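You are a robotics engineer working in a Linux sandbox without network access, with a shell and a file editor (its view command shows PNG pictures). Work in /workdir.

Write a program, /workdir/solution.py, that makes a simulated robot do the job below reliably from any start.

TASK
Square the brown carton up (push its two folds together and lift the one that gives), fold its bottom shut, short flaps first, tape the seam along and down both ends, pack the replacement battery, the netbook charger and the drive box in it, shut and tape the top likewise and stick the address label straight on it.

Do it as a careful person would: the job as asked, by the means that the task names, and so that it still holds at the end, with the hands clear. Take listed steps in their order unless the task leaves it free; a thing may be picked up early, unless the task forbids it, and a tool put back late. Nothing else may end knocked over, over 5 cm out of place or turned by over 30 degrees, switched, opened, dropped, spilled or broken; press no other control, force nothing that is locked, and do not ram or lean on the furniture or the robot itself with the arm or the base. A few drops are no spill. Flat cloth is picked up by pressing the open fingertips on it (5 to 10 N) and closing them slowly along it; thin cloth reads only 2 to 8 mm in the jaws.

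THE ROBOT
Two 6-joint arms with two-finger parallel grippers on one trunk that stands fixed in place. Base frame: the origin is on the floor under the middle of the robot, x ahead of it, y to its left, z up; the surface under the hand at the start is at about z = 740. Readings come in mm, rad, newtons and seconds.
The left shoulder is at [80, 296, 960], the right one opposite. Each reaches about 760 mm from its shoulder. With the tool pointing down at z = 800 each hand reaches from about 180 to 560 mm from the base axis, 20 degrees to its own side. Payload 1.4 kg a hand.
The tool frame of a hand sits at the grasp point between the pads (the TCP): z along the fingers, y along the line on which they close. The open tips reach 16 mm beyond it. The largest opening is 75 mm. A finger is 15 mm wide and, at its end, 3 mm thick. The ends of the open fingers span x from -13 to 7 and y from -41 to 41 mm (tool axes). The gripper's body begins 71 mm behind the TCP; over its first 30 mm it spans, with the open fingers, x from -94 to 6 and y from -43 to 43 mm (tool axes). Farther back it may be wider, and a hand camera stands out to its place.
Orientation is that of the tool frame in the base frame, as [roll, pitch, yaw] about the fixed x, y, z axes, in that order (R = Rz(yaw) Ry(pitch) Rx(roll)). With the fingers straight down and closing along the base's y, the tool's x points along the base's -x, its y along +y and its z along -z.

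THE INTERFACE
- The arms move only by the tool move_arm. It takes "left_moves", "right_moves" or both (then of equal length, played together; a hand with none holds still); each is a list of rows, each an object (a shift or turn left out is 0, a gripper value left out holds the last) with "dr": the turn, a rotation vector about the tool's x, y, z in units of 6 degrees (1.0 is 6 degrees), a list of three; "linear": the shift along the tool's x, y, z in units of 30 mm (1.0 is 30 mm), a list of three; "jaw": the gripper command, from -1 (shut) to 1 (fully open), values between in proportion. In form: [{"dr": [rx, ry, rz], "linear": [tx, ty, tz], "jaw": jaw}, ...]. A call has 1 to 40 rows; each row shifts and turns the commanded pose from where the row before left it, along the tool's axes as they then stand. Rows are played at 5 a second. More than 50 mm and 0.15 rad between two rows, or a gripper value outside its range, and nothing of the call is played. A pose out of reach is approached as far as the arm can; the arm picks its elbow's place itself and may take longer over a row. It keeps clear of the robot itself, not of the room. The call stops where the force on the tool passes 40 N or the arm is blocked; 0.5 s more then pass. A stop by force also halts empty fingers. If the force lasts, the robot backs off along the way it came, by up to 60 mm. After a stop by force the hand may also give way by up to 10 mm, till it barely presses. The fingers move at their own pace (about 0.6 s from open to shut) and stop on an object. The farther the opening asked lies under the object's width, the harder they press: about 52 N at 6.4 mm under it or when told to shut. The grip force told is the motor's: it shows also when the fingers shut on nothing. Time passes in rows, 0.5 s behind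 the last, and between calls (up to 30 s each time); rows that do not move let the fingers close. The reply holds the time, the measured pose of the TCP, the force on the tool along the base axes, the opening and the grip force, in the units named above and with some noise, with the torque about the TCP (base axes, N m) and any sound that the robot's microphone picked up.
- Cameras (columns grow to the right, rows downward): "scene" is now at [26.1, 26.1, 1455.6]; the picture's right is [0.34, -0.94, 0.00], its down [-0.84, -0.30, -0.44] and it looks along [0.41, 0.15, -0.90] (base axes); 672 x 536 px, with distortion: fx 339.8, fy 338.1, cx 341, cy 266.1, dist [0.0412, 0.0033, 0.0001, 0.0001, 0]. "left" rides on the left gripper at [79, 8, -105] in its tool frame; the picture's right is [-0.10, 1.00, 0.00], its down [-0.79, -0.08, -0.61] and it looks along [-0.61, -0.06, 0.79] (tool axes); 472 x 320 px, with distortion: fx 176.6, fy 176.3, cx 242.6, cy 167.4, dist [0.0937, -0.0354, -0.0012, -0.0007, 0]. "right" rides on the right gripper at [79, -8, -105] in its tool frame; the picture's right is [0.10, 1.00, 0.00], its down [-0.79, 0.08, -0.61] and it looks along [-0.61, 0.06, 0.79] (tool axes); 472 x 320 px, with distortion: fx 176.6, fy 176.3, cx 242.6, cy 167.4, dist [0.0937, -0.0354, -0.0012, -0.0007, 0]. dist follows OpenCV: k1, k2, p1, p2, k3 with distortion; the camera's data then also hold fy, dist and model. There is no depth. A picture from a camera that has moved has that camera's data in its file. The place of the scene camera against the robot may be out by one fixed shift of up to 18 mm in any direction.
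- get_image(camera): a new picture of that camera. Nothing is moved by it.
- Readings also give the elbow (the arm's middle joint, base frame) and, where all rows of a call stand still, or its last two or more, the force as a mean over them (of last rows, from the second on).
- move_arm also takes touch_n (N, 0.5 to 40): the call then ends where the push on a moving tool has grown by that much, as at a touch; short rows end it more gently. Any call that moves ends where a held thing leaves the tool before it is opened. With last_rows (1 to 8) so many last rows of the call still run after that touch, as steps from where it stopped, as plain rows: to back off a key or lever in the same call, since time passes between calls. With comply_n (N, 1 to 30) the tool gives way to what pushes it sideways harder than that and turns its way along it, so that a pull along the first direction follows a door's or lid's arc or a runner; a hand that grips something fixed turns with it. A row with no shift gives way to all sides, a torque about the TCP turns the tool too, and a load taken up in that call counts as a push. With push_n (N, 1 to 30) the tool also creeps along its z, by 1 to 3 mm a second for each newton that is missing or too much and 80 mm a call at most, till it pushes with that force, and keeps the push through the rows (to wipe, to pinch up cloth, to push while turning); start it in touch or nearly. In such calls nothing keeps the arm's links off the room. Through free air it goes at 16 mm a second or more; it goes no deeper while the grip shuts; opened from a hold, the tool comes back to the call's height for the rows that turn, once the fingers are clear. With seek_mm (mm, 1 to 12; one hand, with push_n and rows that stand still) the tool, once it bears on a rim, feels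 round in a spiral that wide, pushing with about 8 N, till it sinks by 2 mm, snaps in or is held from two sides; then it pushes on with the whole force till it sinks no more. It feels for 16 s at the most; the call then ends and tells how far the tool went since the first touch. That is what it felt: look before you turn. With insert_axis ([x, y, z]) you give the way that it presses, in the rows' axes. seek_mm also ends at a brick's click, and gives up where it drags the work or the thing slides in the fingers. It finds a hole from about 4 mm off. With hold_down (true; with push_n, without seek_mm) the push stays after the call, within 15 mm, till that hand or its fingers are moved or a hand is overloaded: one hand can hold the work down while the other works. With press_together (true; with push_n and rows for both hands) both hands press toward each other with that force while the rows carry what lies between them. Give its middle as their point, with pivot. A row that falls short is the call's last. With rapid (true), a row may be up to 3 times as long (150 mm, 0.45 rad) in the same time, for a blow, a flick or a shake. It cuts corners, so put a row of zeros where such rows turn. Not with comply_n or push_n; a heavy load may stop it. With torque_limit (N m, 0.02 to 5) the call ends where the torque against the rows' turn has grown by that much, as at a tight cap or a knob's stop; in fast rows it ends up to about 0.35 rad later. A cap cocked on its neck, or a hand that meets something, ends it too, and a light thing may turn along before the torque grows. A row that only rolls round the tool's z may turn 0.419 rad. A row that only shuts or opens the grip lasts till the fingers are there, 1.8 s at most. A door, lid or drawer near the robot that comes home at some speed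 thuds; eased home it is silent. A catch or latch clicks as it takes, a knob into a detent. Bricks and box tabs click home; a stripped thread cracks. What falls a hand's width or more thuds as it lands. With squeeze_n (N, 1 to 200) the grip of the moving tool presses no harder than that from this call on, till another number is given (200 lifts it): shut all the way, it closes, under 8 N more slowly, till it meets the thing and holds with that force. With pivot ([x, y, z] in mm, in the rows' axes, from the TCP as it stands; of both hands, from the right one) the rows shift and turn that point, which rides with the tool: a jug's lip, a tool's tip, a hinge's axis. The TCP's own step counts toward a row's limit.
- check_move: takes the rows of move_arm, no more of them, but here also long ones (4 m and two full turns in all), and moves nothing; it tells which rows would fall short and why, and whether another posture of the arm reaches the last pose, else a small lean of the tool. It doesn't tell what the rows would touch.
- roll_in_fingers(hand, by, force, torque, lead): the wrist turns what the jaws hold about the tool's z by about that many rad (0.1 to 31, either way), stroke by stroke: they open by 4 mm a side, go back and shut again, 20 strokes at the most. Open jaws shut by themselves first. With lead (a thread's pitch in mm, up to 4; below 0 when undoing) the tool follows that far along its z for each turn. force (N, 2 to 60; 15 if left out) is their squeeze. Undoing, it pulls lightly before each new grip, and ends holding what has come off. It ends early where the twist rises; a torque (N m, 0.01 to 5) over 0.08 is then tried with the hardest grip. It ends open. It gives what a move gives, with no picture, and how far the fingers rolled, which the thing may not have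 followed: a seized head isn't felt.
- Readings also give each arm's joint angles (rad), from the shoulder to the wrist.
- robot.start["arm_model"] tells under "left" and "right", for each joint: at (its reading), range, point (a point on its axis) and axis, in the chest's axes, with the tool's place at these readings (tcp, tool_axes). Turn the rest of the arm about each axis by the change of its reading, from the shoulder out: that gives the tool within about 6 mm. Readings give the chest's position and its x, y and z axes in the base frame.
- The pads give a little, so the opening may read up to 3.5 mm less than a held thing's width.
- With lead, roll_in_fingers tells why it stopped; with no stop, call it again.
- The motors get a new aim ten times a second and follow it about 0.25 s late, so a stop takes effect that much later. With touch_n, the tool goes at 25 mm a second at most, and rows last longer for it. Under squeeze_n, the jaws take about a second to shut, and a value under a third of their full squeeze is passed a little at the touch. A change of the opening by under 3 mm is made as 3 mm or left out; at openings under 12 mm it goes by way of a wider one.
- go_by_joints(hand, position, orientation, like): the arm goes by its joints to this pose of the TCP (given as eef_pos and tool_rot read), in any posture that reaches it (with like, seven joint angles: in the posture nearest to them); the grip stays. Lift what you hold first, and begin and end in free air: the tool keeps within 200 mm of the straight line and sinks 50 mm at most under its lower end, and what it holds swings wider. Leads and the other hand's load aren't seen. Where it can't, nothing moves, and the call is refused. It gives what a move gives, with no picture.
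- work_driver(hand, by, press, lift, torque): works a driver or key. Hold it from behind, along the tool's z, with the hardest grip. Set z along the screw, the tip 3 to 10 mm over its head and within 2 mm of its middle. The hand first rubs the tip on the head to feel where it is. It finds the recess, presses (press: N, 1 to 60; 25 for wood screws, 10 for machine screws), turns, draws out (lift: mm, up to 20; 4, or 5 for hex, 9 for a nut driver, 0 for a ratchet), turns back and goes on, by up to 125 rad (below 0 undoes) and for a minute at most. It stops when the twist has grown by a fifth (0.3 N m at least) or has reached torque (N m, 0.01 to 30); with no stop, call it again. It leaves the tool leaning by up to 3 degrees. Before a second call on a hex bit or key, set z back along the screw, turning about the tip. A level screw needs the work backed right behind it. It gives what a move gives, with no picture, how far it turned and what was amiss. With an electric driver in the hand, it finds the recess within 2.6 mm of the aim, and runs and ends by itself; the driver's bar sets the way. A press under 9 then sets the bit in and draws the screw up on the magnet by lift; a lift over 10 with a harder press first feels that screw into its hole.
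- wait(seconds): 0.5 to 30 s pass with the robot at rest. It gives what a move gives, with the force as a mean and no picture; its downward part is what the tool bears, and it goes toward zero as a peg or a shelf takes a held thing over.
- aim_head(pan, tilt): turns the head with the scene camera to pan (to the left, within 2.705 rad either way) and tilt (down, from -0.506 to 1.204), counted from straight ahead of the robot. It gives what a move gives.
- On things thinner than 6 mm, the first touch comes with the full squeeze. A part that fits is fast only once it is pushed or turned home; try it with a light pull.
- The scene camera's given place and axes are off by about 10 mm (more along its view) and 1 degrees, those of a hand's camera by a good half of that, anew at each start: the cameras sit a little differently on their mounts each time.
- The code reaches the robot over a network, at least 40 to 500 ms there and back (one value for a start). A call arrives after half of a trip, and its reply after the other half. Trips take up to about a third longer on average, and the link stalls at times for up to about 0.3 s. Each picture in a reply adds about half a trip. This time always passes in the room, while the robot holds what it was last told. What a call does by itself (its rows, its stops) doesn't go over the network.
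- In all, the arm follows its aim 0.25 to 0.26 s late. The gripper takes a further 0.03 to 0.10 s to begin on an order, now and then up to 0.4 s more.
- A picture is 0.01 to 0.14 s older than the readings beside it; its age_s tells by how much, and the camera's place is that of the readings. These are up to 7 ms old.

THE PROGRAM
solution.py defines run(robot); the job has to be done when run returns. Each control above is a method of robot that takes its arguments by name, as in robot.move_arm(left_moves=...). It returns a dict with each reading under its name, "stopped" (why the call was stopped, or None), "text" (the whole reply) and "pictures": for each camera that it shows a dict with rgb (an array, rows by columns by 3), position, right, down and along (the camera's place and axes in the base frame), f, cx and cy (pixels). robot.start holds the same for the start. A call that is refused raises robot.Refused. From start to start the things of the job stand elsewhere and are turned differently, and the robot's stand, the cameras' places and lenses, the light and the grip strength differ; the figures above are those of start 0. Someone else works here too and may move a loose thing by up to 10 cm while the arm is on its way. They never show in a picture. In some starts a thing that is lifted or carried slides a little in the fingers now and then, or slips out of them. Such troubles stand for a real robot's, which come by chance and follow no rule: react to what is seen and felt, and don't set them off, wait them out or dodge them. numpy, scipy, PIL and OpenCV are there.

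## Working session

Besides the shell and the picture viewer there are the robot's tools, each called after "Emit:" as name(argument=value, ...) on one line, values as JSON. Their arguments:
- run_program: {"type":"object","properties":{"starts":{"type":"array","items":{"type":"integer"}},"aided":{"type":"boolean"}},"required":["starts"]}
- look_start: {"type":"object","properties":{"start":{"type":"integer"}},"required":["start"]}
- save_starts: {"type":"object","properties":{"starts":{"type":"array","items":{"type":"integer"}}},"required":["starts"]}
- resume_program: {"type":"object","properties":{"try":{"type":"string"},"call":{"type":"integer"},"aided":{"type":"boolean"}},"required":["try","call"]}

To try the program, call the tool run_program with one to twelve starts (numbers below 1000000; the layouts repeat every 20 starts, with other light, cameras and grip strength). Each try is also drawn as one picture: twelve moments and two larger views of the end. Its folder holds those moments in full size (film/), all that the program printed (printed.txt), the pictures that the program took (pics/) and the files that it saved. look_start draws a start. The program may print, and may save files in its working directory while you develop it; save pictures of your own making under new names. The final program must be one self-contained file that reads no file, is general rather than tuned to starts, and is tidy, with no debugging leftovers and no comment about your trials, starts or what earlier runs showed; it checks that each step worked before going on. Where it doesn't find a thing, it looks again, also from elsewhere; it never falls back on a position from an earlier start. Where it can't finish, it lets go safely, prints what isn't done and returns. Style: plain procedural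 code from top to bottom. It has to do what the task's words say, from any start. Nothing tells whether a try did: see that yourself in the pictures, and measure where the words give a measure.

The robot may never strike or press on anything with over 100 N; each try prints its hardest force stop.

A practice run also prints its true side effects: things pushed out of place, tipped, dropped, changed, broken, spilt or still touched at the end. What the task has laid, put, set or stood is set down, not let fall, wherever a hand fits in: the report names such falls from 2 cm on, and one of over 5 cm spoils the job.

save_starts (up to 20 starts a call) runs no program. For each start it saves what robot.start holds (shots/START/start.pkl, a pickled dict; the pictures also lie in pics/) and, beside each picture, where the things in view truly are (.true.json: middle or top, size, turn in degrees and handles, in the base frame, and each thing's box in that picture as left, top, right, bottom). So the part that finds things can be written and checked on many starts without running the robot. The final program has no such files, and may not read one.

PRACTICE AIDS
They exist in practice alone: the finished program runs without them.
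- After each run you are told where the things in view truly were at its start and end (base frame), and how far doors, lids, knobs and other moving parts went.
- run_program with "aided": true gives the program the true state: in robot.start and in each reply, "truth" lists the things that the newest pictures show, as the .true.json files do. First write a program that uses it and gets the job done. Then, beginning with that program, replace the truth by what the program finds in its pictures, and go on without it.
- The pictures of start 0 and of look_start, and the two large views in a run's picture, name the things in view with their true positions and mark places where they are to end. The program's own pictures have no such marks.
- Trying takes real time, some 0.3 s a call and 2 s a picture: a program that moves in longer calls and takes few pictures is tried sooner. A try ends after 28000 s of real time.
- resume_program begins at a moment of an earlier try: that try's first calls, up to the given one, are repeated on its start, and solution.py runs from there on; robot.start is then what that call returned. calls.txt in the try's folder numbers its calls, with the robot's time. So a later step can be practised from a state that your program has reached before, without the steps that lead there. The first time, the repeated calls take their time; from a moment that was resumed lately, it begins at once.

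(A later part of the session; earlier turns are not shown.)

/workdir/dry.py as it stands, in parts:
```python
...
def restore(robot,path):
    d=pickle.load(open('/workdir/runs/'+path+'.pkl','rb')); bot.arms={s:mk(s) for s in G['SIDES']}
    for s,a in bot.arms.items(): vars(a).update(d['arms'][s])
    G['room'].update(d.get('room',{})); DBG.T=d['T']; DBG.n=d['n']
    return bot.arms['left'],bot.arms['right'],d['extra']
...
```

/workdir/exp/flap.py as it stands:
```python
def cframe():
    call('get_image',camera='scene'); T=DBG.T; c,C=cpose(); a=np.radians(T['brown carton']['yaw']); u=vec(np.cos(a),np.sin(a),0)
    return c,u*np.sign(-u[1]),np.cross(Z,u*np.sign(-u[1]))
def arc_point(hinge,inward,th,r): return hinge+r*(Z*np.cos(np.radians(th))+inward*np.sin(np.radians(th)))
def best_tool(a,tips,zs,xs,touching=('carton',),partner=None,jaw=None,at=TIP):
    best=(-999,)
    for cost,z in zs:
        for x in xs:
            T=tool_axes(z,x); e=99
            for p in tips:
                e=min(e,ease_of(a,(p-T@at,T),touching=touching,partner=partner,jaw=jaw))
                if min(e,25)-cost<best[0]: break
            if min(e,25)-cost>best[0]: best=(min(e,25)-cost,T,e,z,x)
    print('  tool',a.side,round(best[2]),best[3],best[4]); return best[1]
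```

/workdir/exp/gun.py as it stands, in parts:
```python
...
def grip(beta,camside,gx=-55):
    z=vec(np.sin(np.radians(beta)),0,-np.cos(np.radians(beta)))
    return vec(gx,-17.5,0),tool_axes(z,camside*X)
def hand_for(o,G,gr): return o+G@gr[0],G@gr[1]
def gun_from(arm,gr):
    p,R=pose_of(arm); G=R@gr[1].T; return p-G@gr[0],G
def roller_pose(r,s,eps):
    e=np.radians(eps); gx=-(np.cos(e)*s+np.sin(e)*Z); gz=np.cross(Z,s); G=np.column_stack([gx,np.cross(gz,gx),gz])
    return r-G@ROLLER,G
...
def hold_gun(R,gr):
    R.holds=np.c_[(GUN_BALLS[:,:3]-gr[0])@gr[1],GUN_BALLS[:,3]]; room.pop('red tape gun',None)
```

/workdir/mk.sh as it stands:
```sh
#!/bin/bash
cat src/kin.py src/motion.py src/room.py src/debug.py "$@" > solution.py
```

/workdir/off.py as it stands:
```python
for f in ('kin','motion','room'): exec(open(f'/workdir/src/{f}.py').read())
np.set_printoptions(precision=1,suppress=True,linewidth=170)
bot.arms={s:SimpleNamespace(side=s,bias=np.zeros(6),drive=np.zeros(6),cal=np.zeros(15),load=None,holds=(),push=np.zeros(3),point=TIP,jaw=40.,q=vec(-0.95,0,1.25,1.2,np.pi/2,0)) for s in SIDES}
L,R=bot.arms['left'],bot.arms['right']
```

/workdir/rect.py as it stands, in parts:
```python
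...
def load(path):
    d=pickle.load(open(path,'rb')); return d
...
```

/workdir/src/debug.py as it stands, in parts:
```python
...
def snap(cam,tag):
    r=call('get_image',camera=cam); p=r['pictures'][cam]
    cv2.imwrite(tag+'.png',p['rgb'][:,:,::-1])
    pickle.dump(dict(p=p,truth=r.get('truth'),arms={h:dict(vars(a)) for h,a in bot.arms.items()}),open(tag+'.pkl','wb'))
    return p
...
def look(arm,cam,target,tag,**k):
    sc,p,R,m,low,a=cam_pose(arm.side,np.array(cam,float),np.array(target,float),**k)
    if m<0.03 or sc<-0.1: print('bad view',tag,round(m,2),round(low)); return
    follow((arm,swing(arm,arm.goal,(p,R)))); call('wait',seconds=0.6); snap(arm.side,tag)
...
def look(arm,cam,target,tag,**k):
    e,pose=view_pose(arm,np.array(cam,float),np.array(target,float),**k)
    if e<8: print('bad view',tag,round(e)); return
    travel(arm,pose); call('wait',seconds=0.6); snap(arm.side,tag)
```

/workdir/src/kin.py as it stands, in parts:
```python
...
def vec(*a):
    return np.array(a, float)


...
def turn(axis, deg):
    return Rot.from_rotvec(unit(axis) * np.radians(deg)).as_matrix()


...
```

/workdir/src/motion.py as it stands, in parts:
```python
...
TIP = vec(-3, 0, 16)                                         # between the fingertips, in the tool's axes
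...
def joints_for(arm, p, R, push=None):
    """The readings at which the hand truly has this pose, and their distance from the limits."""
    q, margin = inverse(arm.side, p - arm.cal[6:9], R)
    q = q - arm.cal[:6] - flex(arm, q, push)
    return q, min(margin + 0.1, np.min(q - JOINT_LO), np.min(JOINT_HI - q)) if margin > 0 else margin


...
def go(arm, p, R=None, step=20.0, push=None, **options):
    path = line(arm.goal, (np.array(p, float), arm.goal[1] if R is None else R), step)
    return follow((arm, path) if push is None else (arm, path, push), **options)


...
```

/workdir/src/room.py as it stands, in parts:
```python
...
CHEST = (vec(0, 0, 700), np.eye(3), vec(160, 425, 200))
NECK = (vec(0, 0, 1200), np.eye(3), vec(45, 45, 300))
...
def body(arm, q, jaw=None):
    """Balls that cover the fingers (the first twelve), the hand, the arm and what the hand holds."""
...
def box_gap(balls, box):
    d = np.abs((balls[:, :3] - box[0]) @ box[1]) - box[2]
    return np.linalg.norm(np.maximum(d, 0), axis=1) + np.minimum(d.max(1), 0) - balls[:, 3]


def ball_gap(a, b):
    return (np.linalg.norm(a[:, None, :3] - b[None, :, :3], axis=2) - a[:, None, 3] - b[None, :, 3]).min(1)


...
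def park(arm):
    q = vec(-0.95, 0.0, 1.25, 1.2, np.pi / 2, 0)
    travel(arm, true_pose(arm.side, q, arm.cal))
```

View /workdir/tmp/m.png

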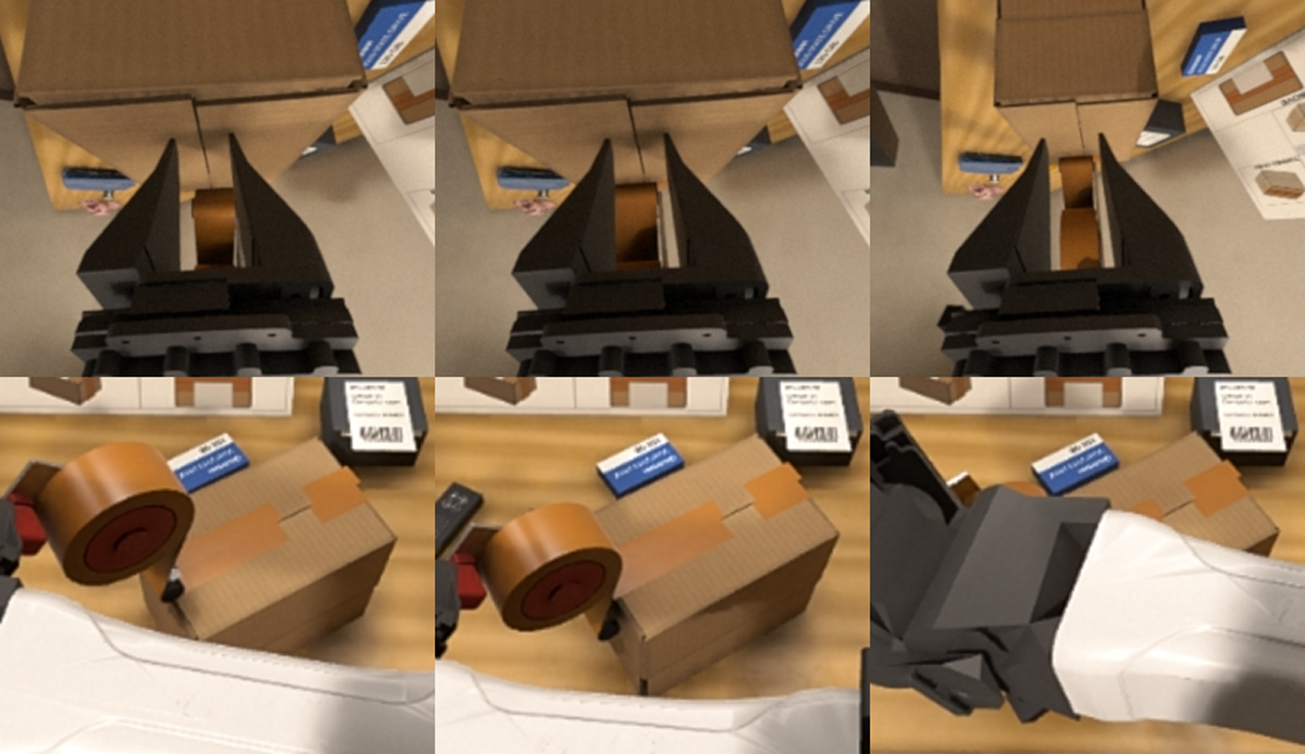

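```bash
cd /workdir && python3 - <<'E'
import pickle
exec(open('off.py').read()); exec(open('exp/gun.py').read())
gr=grip(30,1); s=vec(-.47,.883,0); n=np.cross(Z,s); F=np.column_stack([s,n,Z]); c=vec(415.5,-32.5,904)
for run,tags in (('041',('l0','l1','l2')),('042',('l0','l1','l2','s1','s2','s3'))):
  for t in tags:
    d=pickle.load(open(f'runs/{run}_start3/{t}.pkl','rb')); a=SimpleNamespace(**d['arms']['right']); o,G=gun_from(a,gr)
    g=[x for x in d['truth'] if 'gun' in x['name']]; 
    print(run,t,'model o',((o-c)@F).round(),'gz',np.degrees(G[:,2]@F).round(1)[[0,2]],'yaw',round(np.degrees(np.arctan2(G[1,0],G[0,0]))),'| true',[(((x['centre']-c)@F).round(),x['yaw'],x['tilt']) for x in g])
print(set(x['name'] for x in d['truth']))
E
sed -n 183,245p runs/042_start3/calls.txt | awk '{printf "%s:%s ",$1,$2}'; ls runs/042_start3/pics | grep scene | tail -24 | tr '\n' ' '
```

```text
041 l0 model o [-173.   -9.  103.] gz [-2.3 -0.5] yaw -57 | true [(array([-170.,  -13.,  106.]), -48.0, 92)]
041 l1 model o [-43. -13. 161.] gz [-3.4 -2.1] yaw -52 | true [(array([-40., -14., 162.]), -48.0, 93)]
041 l2 model o [-23. -13. 162.] gz [-3.5 -2.4] yaw -52 | true [(array([-18., -15., 162.]), -48.0, 94)]
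042 l0 model o [-110.    5.  167.] gz [-1.7 -0.7] yaw -58 | true [(array([-108.,    1.,  172.]), -51.0, 93)]
042 l1 model o [-52.  10. 160.] gz [-1.3  1.1] yaw -63 | true [(array([-50.,   9., 161.]), -61.0, 90)]
042 l2 model o [-52.  11. 161.] gz [-1.3  1.1] yaw -63 | true [(array([-50.,  10., 161.]), -61.0, 90)]
042 s1 model o [172.  14. 150.] gz [-2.5 -0.4] yaw -59 | true [(array([175.,  11., 148.]), -58.0, 92)]
042 s2 model o [183.  14.  84.] gz [-1.6  0.9] yaw -61 | true [(array([185.,  13.,  81.]), -60.0, 90)]
042 s3 model o [152.  14. 109.] gz [-1.4 -0.6] yaw -59 | true [(array([155.,  10., 109.]), -54.0, 92)]
{'address label', 'red tape gun', 'brown carton front top flap', 'brown carton inside', 'brown carton left bottom flap', 'brown carton right bottom flap', 'drive box', 'netbook charger', 'replacement battery', 'brown carton left top flap', 'brown carton back wall', 'brown carton left wall', 'brown carton back bottom flap', 'brown carton back top flap', 'brown carton front bottom flap', 'brown carton'}
183:397.7 184:399.3 185:399.4 186:400.6 187:401.7 188:402.9 189:404.1 190:405.4 191:405.5 192:406.9 193:406.9 194:408.8 195:408.8 196:410.6 197:410.7 198:412.1 199:412.1 200:414.1 201:414.2 202:415.8 203:415.9 204:415.9 205:417.4 206:417.4 207:418.8 208:418.9 209:421.1 210:421.1 211:422.7 212:422.8 213:422.9 214:424.4 215:426.4 216:426.5 217:432.5 218:435.6 219:435.7 220:438.7 221:438.8 222:441.4 223:441.4 224:443.0 225:443.1 226:443.2 227:445.2 228:445.3 229:447.3 230:447.3 231:449.3 232:449.4 233:451.1 234:451.2 235:451.3 236:452.9 237:453.0 238:454.8 239:454.9 240:456.7 241:456.7 242:459.1 243:459.2 244:459.3 268_scene.json 268_scene.png 269_scene.json 269_scene.png 271_scene.json 271_scene.png 273_scene.json 273_scene.png 275_scene.json 275_scene.png 277_scene.json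 277_scene.png 278_scene.json 278_scene.png 280_scene.json 280_scene.png 282_scene.json 282_scene.png 284_scene.json 284_scene.png 286_scene.json 286_scene.png 287_scene.json 287_scene.png 
```

```bash
cd /workdir && ls runs/042_start3/pics | grep png | tr '\n' ' '; python3 -c "
import cv2,numpy as np,glob
fs=sorted(glob.glob('runs/042_start3/pics/*scene.png'))
fs=fs[-16:-8]+fs[-8:-7]+fs[-1:]
T=[]
for f in fs:
    im=cv2.resize(cv2.imread(f)[200:340,300:440],None,fx=2,fy=2,interpolation=cv2.INTER_CUBIC); cv2.putText(im,f[-13:-10],(3,14),0,.5,(0,255,255)); T.append(im)
cv2.imwrite('tmp/m.png',np.vstack([np.hstack(T[:5]),np.hstack(T[5:])]))"
```

```text
225_left.png 226_scene.png 228_scene.png 234_scene.png 236_scene.png 238_scene.png 240_scene.png 242_scene.png 244_scene.png 246_scene.png 247_left.png 249_scene.png 251_scene.png 253_scene.png 255_scene.png 256_left.png 259_left.png 262_scene.png 264_scene.png 266_scene.png 268_scene.png 269_scene.png 271_scene.png 273_scene.png 275_scene.png 277_scene.png 278_scene.png 280_scene.png 282_scene.png 284_scene.png 286_scene.png 287_scene.png 
```

View /workdir/tmp/m.png

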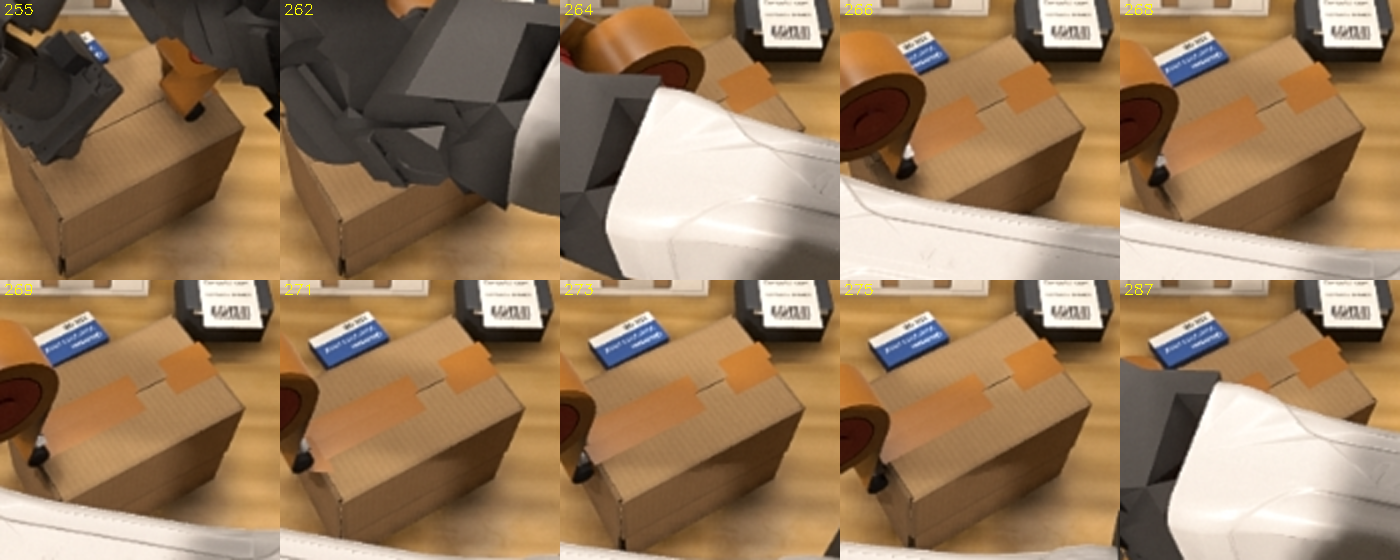

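```bash
cd /workdir && cat > exp/e36.py <<'E'
def run(robot):
    L,R,_=restore(robot,'042_start3/ck_d'); c,u,w=cframe(); s=-u; c[2]=0
    snap('scene','s0'); print(1)
    go(R,R.goal[0]+Z*40+s*20,step=8); go(R,R.goal[0]+Z*90,step=8); snap('scene','s1'); print(2)
    R.point=TIP; park(R); snap('scene','s2'); print(3)
    look(L,c+s*270+Z*980,c+s*110+Z*880,'l0',lift=0.45)
    park(L); R.holds=()
    look(L,c+s*0+w*20+Z*1130,c+Z*900,'l1',lift=0.45)
E
./mk.sh exp/turn.py exp/flap.py exp/gun.py exp/tape.py exp/e36.py && python3 dry.py
```

```text
1
   !! call 247 ['r'] margin -7 trunk 38 arms 99 [ 74.  43.  14.  75. 134.  13.]
2
   !! call 248 ['r'] margin 6 trunk 45 arms 99 [-54.  -0.  72.  68.  90.  -0.]
3
bad view l1 -51
```

Emit:
resume_program(try="042_start3", call=244, aided=true)

```text
start 3: the program ran to its end; ended at 486 s after 12 calls; force stops 0; side effects: tape gun is still touched; picture: runs/043_start3/film.png
truly, at the start (base frame, mm): brown carton middle [420.0, -30.0, 742.0], turned -90.0 degrees; replacement battery middle [490.0, 289.0, 749.0], turned -27.0 degrees; brown carton inside top [380.0, -30.0, 813.0], turned -90.0 degrees; netbook charger middle [488.0, 151.0, 754.0], turned -9.0 degrees; drive box middle [614.0, 28.0, 751.0], turned 123.0 degrees; address label middle [650.0, -190.0, 815.0], turned -90.0 degrees; brown carton back bottom flap middle [339.0, -170.0, 751.0], turned to 0.0 degrees (shut 90.0, open 0.0); brown carton front bottom flap middle [339.0, -30.0, 742.0], turned to 0.0 degrees (shut 90.0, open 0.0); brown carton back wall middle [420.0, -170.0, 751.0], turned to 178.0 degrees (shut 90.0, open 0.0); brown carton left bottom flap middle [343.0, 10.0, 748.0], turned to 0.0 degrees (shut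 90.0, open 0.0); brown carton left wall middle [420.0, 10.0, 748.0], turned to 2.0 degrees (shut 90.0, open 0.0); brown carton back top flap middle [501.0, -170.0, 751.0], turned to 0.0 degrees (shut 90.0, open 0.0); brown carton front top flap middle [501.0, -30.0, 742.0], turned to 0.0 degrees (shut 90.0, open 0.0); brown carton left top flap middle [497.0, 10.0, 748.0], turned to 0.0 degrees (shut 90.0, open 0.0); red tape gun middle [464.0, -406.0, 769.0], turned 10.0 degrees; label feeder middle [676.0, -190.0, 777.0], turned -90.0 degrees
truly, at the end (base frame, mm): brown carton middle [359.0, -81.0, 856.0], turned -58.0 degrees; replacement battery middle [490.0, 289.0, 749.0], turned -27.0 degrees; brown carton inside top [419.0, -43.0, 896.0], turned -58.0 degrees; netbook charger middle [488.0, 151.0, 754.0], turned -9.0 degrees; drive box middle [614.0, 28.0, 751.0], turned 123.0 degrees; address label middle [650.0, -190.0, 815.0], turned -90.0 degrees; red tape gun middle [239.0, -577.0, 1074.0], turned 125.0 degrees; folded blue t-shirt middle [413.0, -730.0, 771.0], turned -89.0 degrees; folded grey t-shirt middle [405.0, -738.0, 750.0], turned -91.0 degrees
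truly, parts that move: brown carton back bottom flap turns from 90 (shut) to 0 (open) degrees: 0 at the start, 0 to 90.4 on the way, 90.3 at the end; brown carton front bottom flap turns from 90 (shut) to 0 (open) degrees: 0 at the start, 0 to 90.4 on the way, 90.4 at the end; brown carton back wall turns from 90 (shut) to 0 (open) degrees: 178 at the start, 92.7 to 178 on the way, 92.7 at the end; brown carton left bottom flap turns from 90 (shut) to 0 (open) degrees: 0 at the start, 0 to 90.4 on the way, 90.4 at the end; brown carton left wall turns from 90 (shut) to 0 (open) degrees: 2 at the start, 2 to 87.3 on the way, 87.3 at the end; brown carton back top flap turns from 90 (shut) to 0 (open) degrees: 0 at the start, 0 to 1.7 on the way, 1.3 at the end; brown carton front top flap turns from 90 (shut) to 0 (open) degrees: 0 at the start, -0.3 to 0.2 on the way, 0.1 at the end; brown carton left top flap turns from 90 (shut) to 0 (open) degrees: 0 at the start, 0 to 0.8 on the way, 0.8 at the end
1
  [248] heard: snap
2
3
bad view l1 -51
```

```bash
cd /workdir && python3 -c "
import cv2,numpy as np
d='runs/043_start3/'
a=cv2.resize(cv2.imread(d+'l0.png')[0:240,80:400],(640,480),interpolation=cv2.INTER_CUBIC)
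s=cv2.resize(cv2.imread(d+'s2.png')[195:345,270:470],(640,480),interpolation=cv2.INTER_CUBIC)
cv2.imwrite('tmp/m.png',np.hstack([a,s]))"
```

```text
(no output)
```

View /workdir/tmp/m.png

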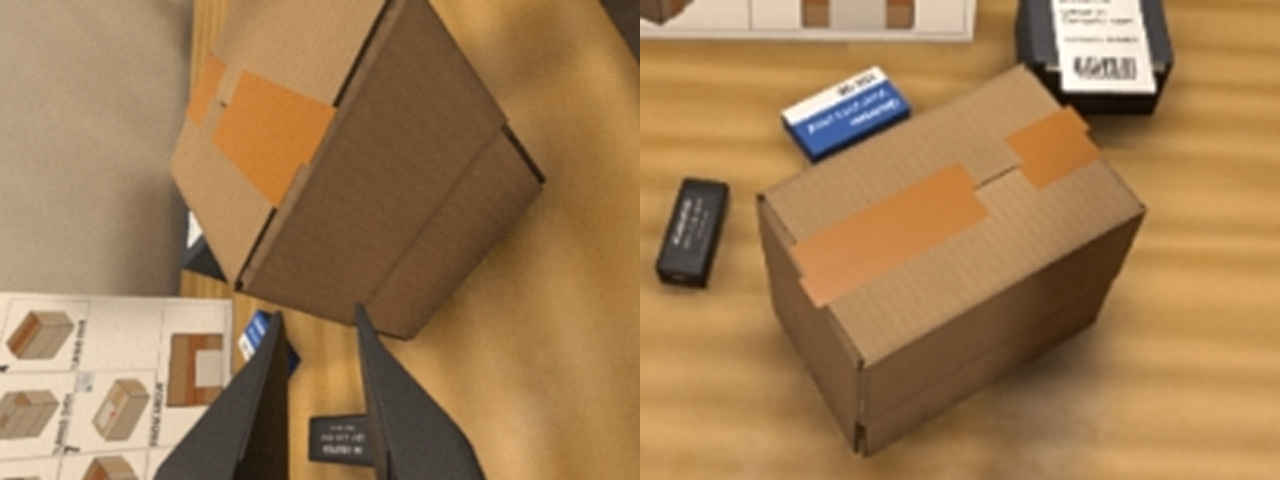

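```bash
cd /workdir
cat > scan8.py <<'E'
exec(open('off.py').read()); exec(open('exp/gun.py').read())
K=[(125,-45,44),(-125,-45,72),(-125,12,68),(0,12,58),(125,12,44)]
arm=R; arm.jaw=22; PARK=body(L,vec(-1.3,0,1.25,1.2,np.pi/2,0))
def ev(xc,yc,az,gr,floor):
    s=turn(Z,az)@X; c=vec(xc,yc,0); m=60; why=''
    for top in (835,905):
        for i,k in enumerate(K):
            q,mm=joints_for(arm,*hand_for(*roller_pose(c+s*k[0]+Z*(top+k[1]),s,k[2]),gr)); mm=np.degrees(mm)*1.5
            if mm<m: m=mm; why='j%d'%i
            if m<floor: return m,why
            b=body(arm,q); g=min(box_gap(b,CHEST).min(),box_gap(b,NECK).min(),ball_gap(b,PARK).min()-25)
            if g<m: m=g; why='t%d'%i
    return m,why
G=[]
for beta in (0,15,30,45):
    gr=grip(beta,1,-50); hold_gun(arm,gr); G.append((beta,gr,arm.holds))
for xc in (300,340,380,420,460):
    print('x',xc)
    for yc in (-200,-120,-40,40,120):
        res=[]
        for az in range(45,166,15):
            best=(-9,)
            for beta,gr,arm.holds in G:
                m,why=ev(xc,yc,az,gr,best[0]); best=max(best,(round(m),beta,why))
            if best[0]>3: res.append('%d:%d(b%d %s)'%((az,)+best))
        if res: print('   y',yc,*res)
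E
time python3 scan8.py
```

```text
x 300
x 340
   y -200 90:15(b15 j0) 105:14(b45 j0)
   y -120 75:6(b0 j1) 90:12(b15 j4)
   y -40 90:13(b0 t0)
x 380
   y -200 60:6(b0 j1) 75:13(b15 j0) 90:20(b30 j4) 105:22(b30 t0) 120:19(b45 j4) 150:10(b30 t0)
   y -120 75:12(b0 j0) 90:17(b15 j0) 105:20(b15 t0) 120:5(b30 t0)
   y -40 90:21(b0 j0) 105:14(b0 t0)
x 420
   y -200 60:12(b0 j0) 75:14(b15 j4) 90:26(b15 j0) 105:36(b15 j1) 120:35(b45 j4) 135:20(b45 t4) 150:14(b30 t0) 165:20(b45 j0)
   y -120 75:18(b0 j0) 90:21(b15 j0) 105:33(b15 j0) 120:25(b15 t0) 135:10(b45 t0) 165:11(b30 j0)
   y -40 90:27(b0 j0) 105:28(b0 t0) 120:21(b0 t0) 135:10(b0 t0) 150:6(b0 j0) 165:12(b15 t0)
   y 40 105:17(b0 t4) 120:7(b0 t0) 150:4(b0 t0) 165:6(b0 j0)
   y 120 165:14(b0 t0)
x 460
   y -200 60:17(b0 j0) 75:22(b0 j1) 90:32(b15 j0) 105:45(b15 j0) 120:50(b30 j0) 135:43(b45 t0) 150:37(b45 j0) 165:17(b45 j0)
   y -120 75:20(b0 j4) 90:30(b0 j1) 105:39(b15 j0) 120:51(b15 t0) 135:43(b15 t0) 150:27(b30 t0) 165:31(b45 j0)
   y -40 90:16(b0 j4) 105:33(b0 j1) 120:39(b15 t4) 135:28(b15 t0) 150:34(b15 t0) 165:31(b30 j0)
   y 40 105:13(b0 j4) 120:22(b0 t0) 135:27(b0 t0) 150:21(b0 j0) 165:32(b15 t0)
   y 120 120:12(b0 j4) 135:10(b0 t0) 150:22(b0 t0) 165:22(b15 t4)
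real	0m2.043s
user	0m1.758s
sys	0m0.163s
```

```bash
cd /workdir && ls && wc -l src/*.py exp/*.py | tail -70
```

```text
cal0.py
cal1.py
cal2.py
dev.py
dry.py
exp
last.sh
lay.py
mk.sh
montage.py
off.py
pics
rect.py
runs
scan1.py
scan2.py
scan3.py
scan4.py
scan5.py
scan6.py
scan7.py
scan8.py
shots
solution.py
src
start0
tmp
   10 src/cam0.py
   86 src/debug.py
   89 src/edge0.py
   96 src/kin.py
  209 src/motion.py
   81 src/motion0.py
  138 src/room.py
   50 exp/e1.py
   18 exp/e10.py
   40 exp/e11.py
   33 exp/e12.py
    3 exp/e13.py
   17 exp/e14.py
   21 exp/e15.py
   18 exp/e16.py
   16 exp/e17.py
    5 exp/e18.py
   21 exp/e19.py
   28 exp/e2.py
   17 exp/e20.py
   25 exp/e21.py
   18 exp/e22.py
   26 exp/e23.py
   28 exp/e24.py
   13 exp/e25.py
    5 exp/e26.py
    5 exp/e27.py
   19 exp/e28.py
   25 exp/e29.py
   24 exp/e3.py
   22 exp/e30.py
    5 exp/e31.py
    4 exp/e32.py
    7 exp/e33.py
   11 exp/e34.py
   10 exp/e35.py
    8 exp/e36.py
   30 exp/e4.py
   16 exp/e5.py
   19 exp/e6.py
   17 exp/e7.py
   31 exp/e8.py
   36 exp/e9.py
   14 exp/flap.py
  102 exp/fold.py
   21 exp/fork.py
   29 exp/gun.py
   45 exp/sq.py
   40 exp/sq2.py
   42 exp/tape.py
   40 exp/turn.py
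 1733 total
```

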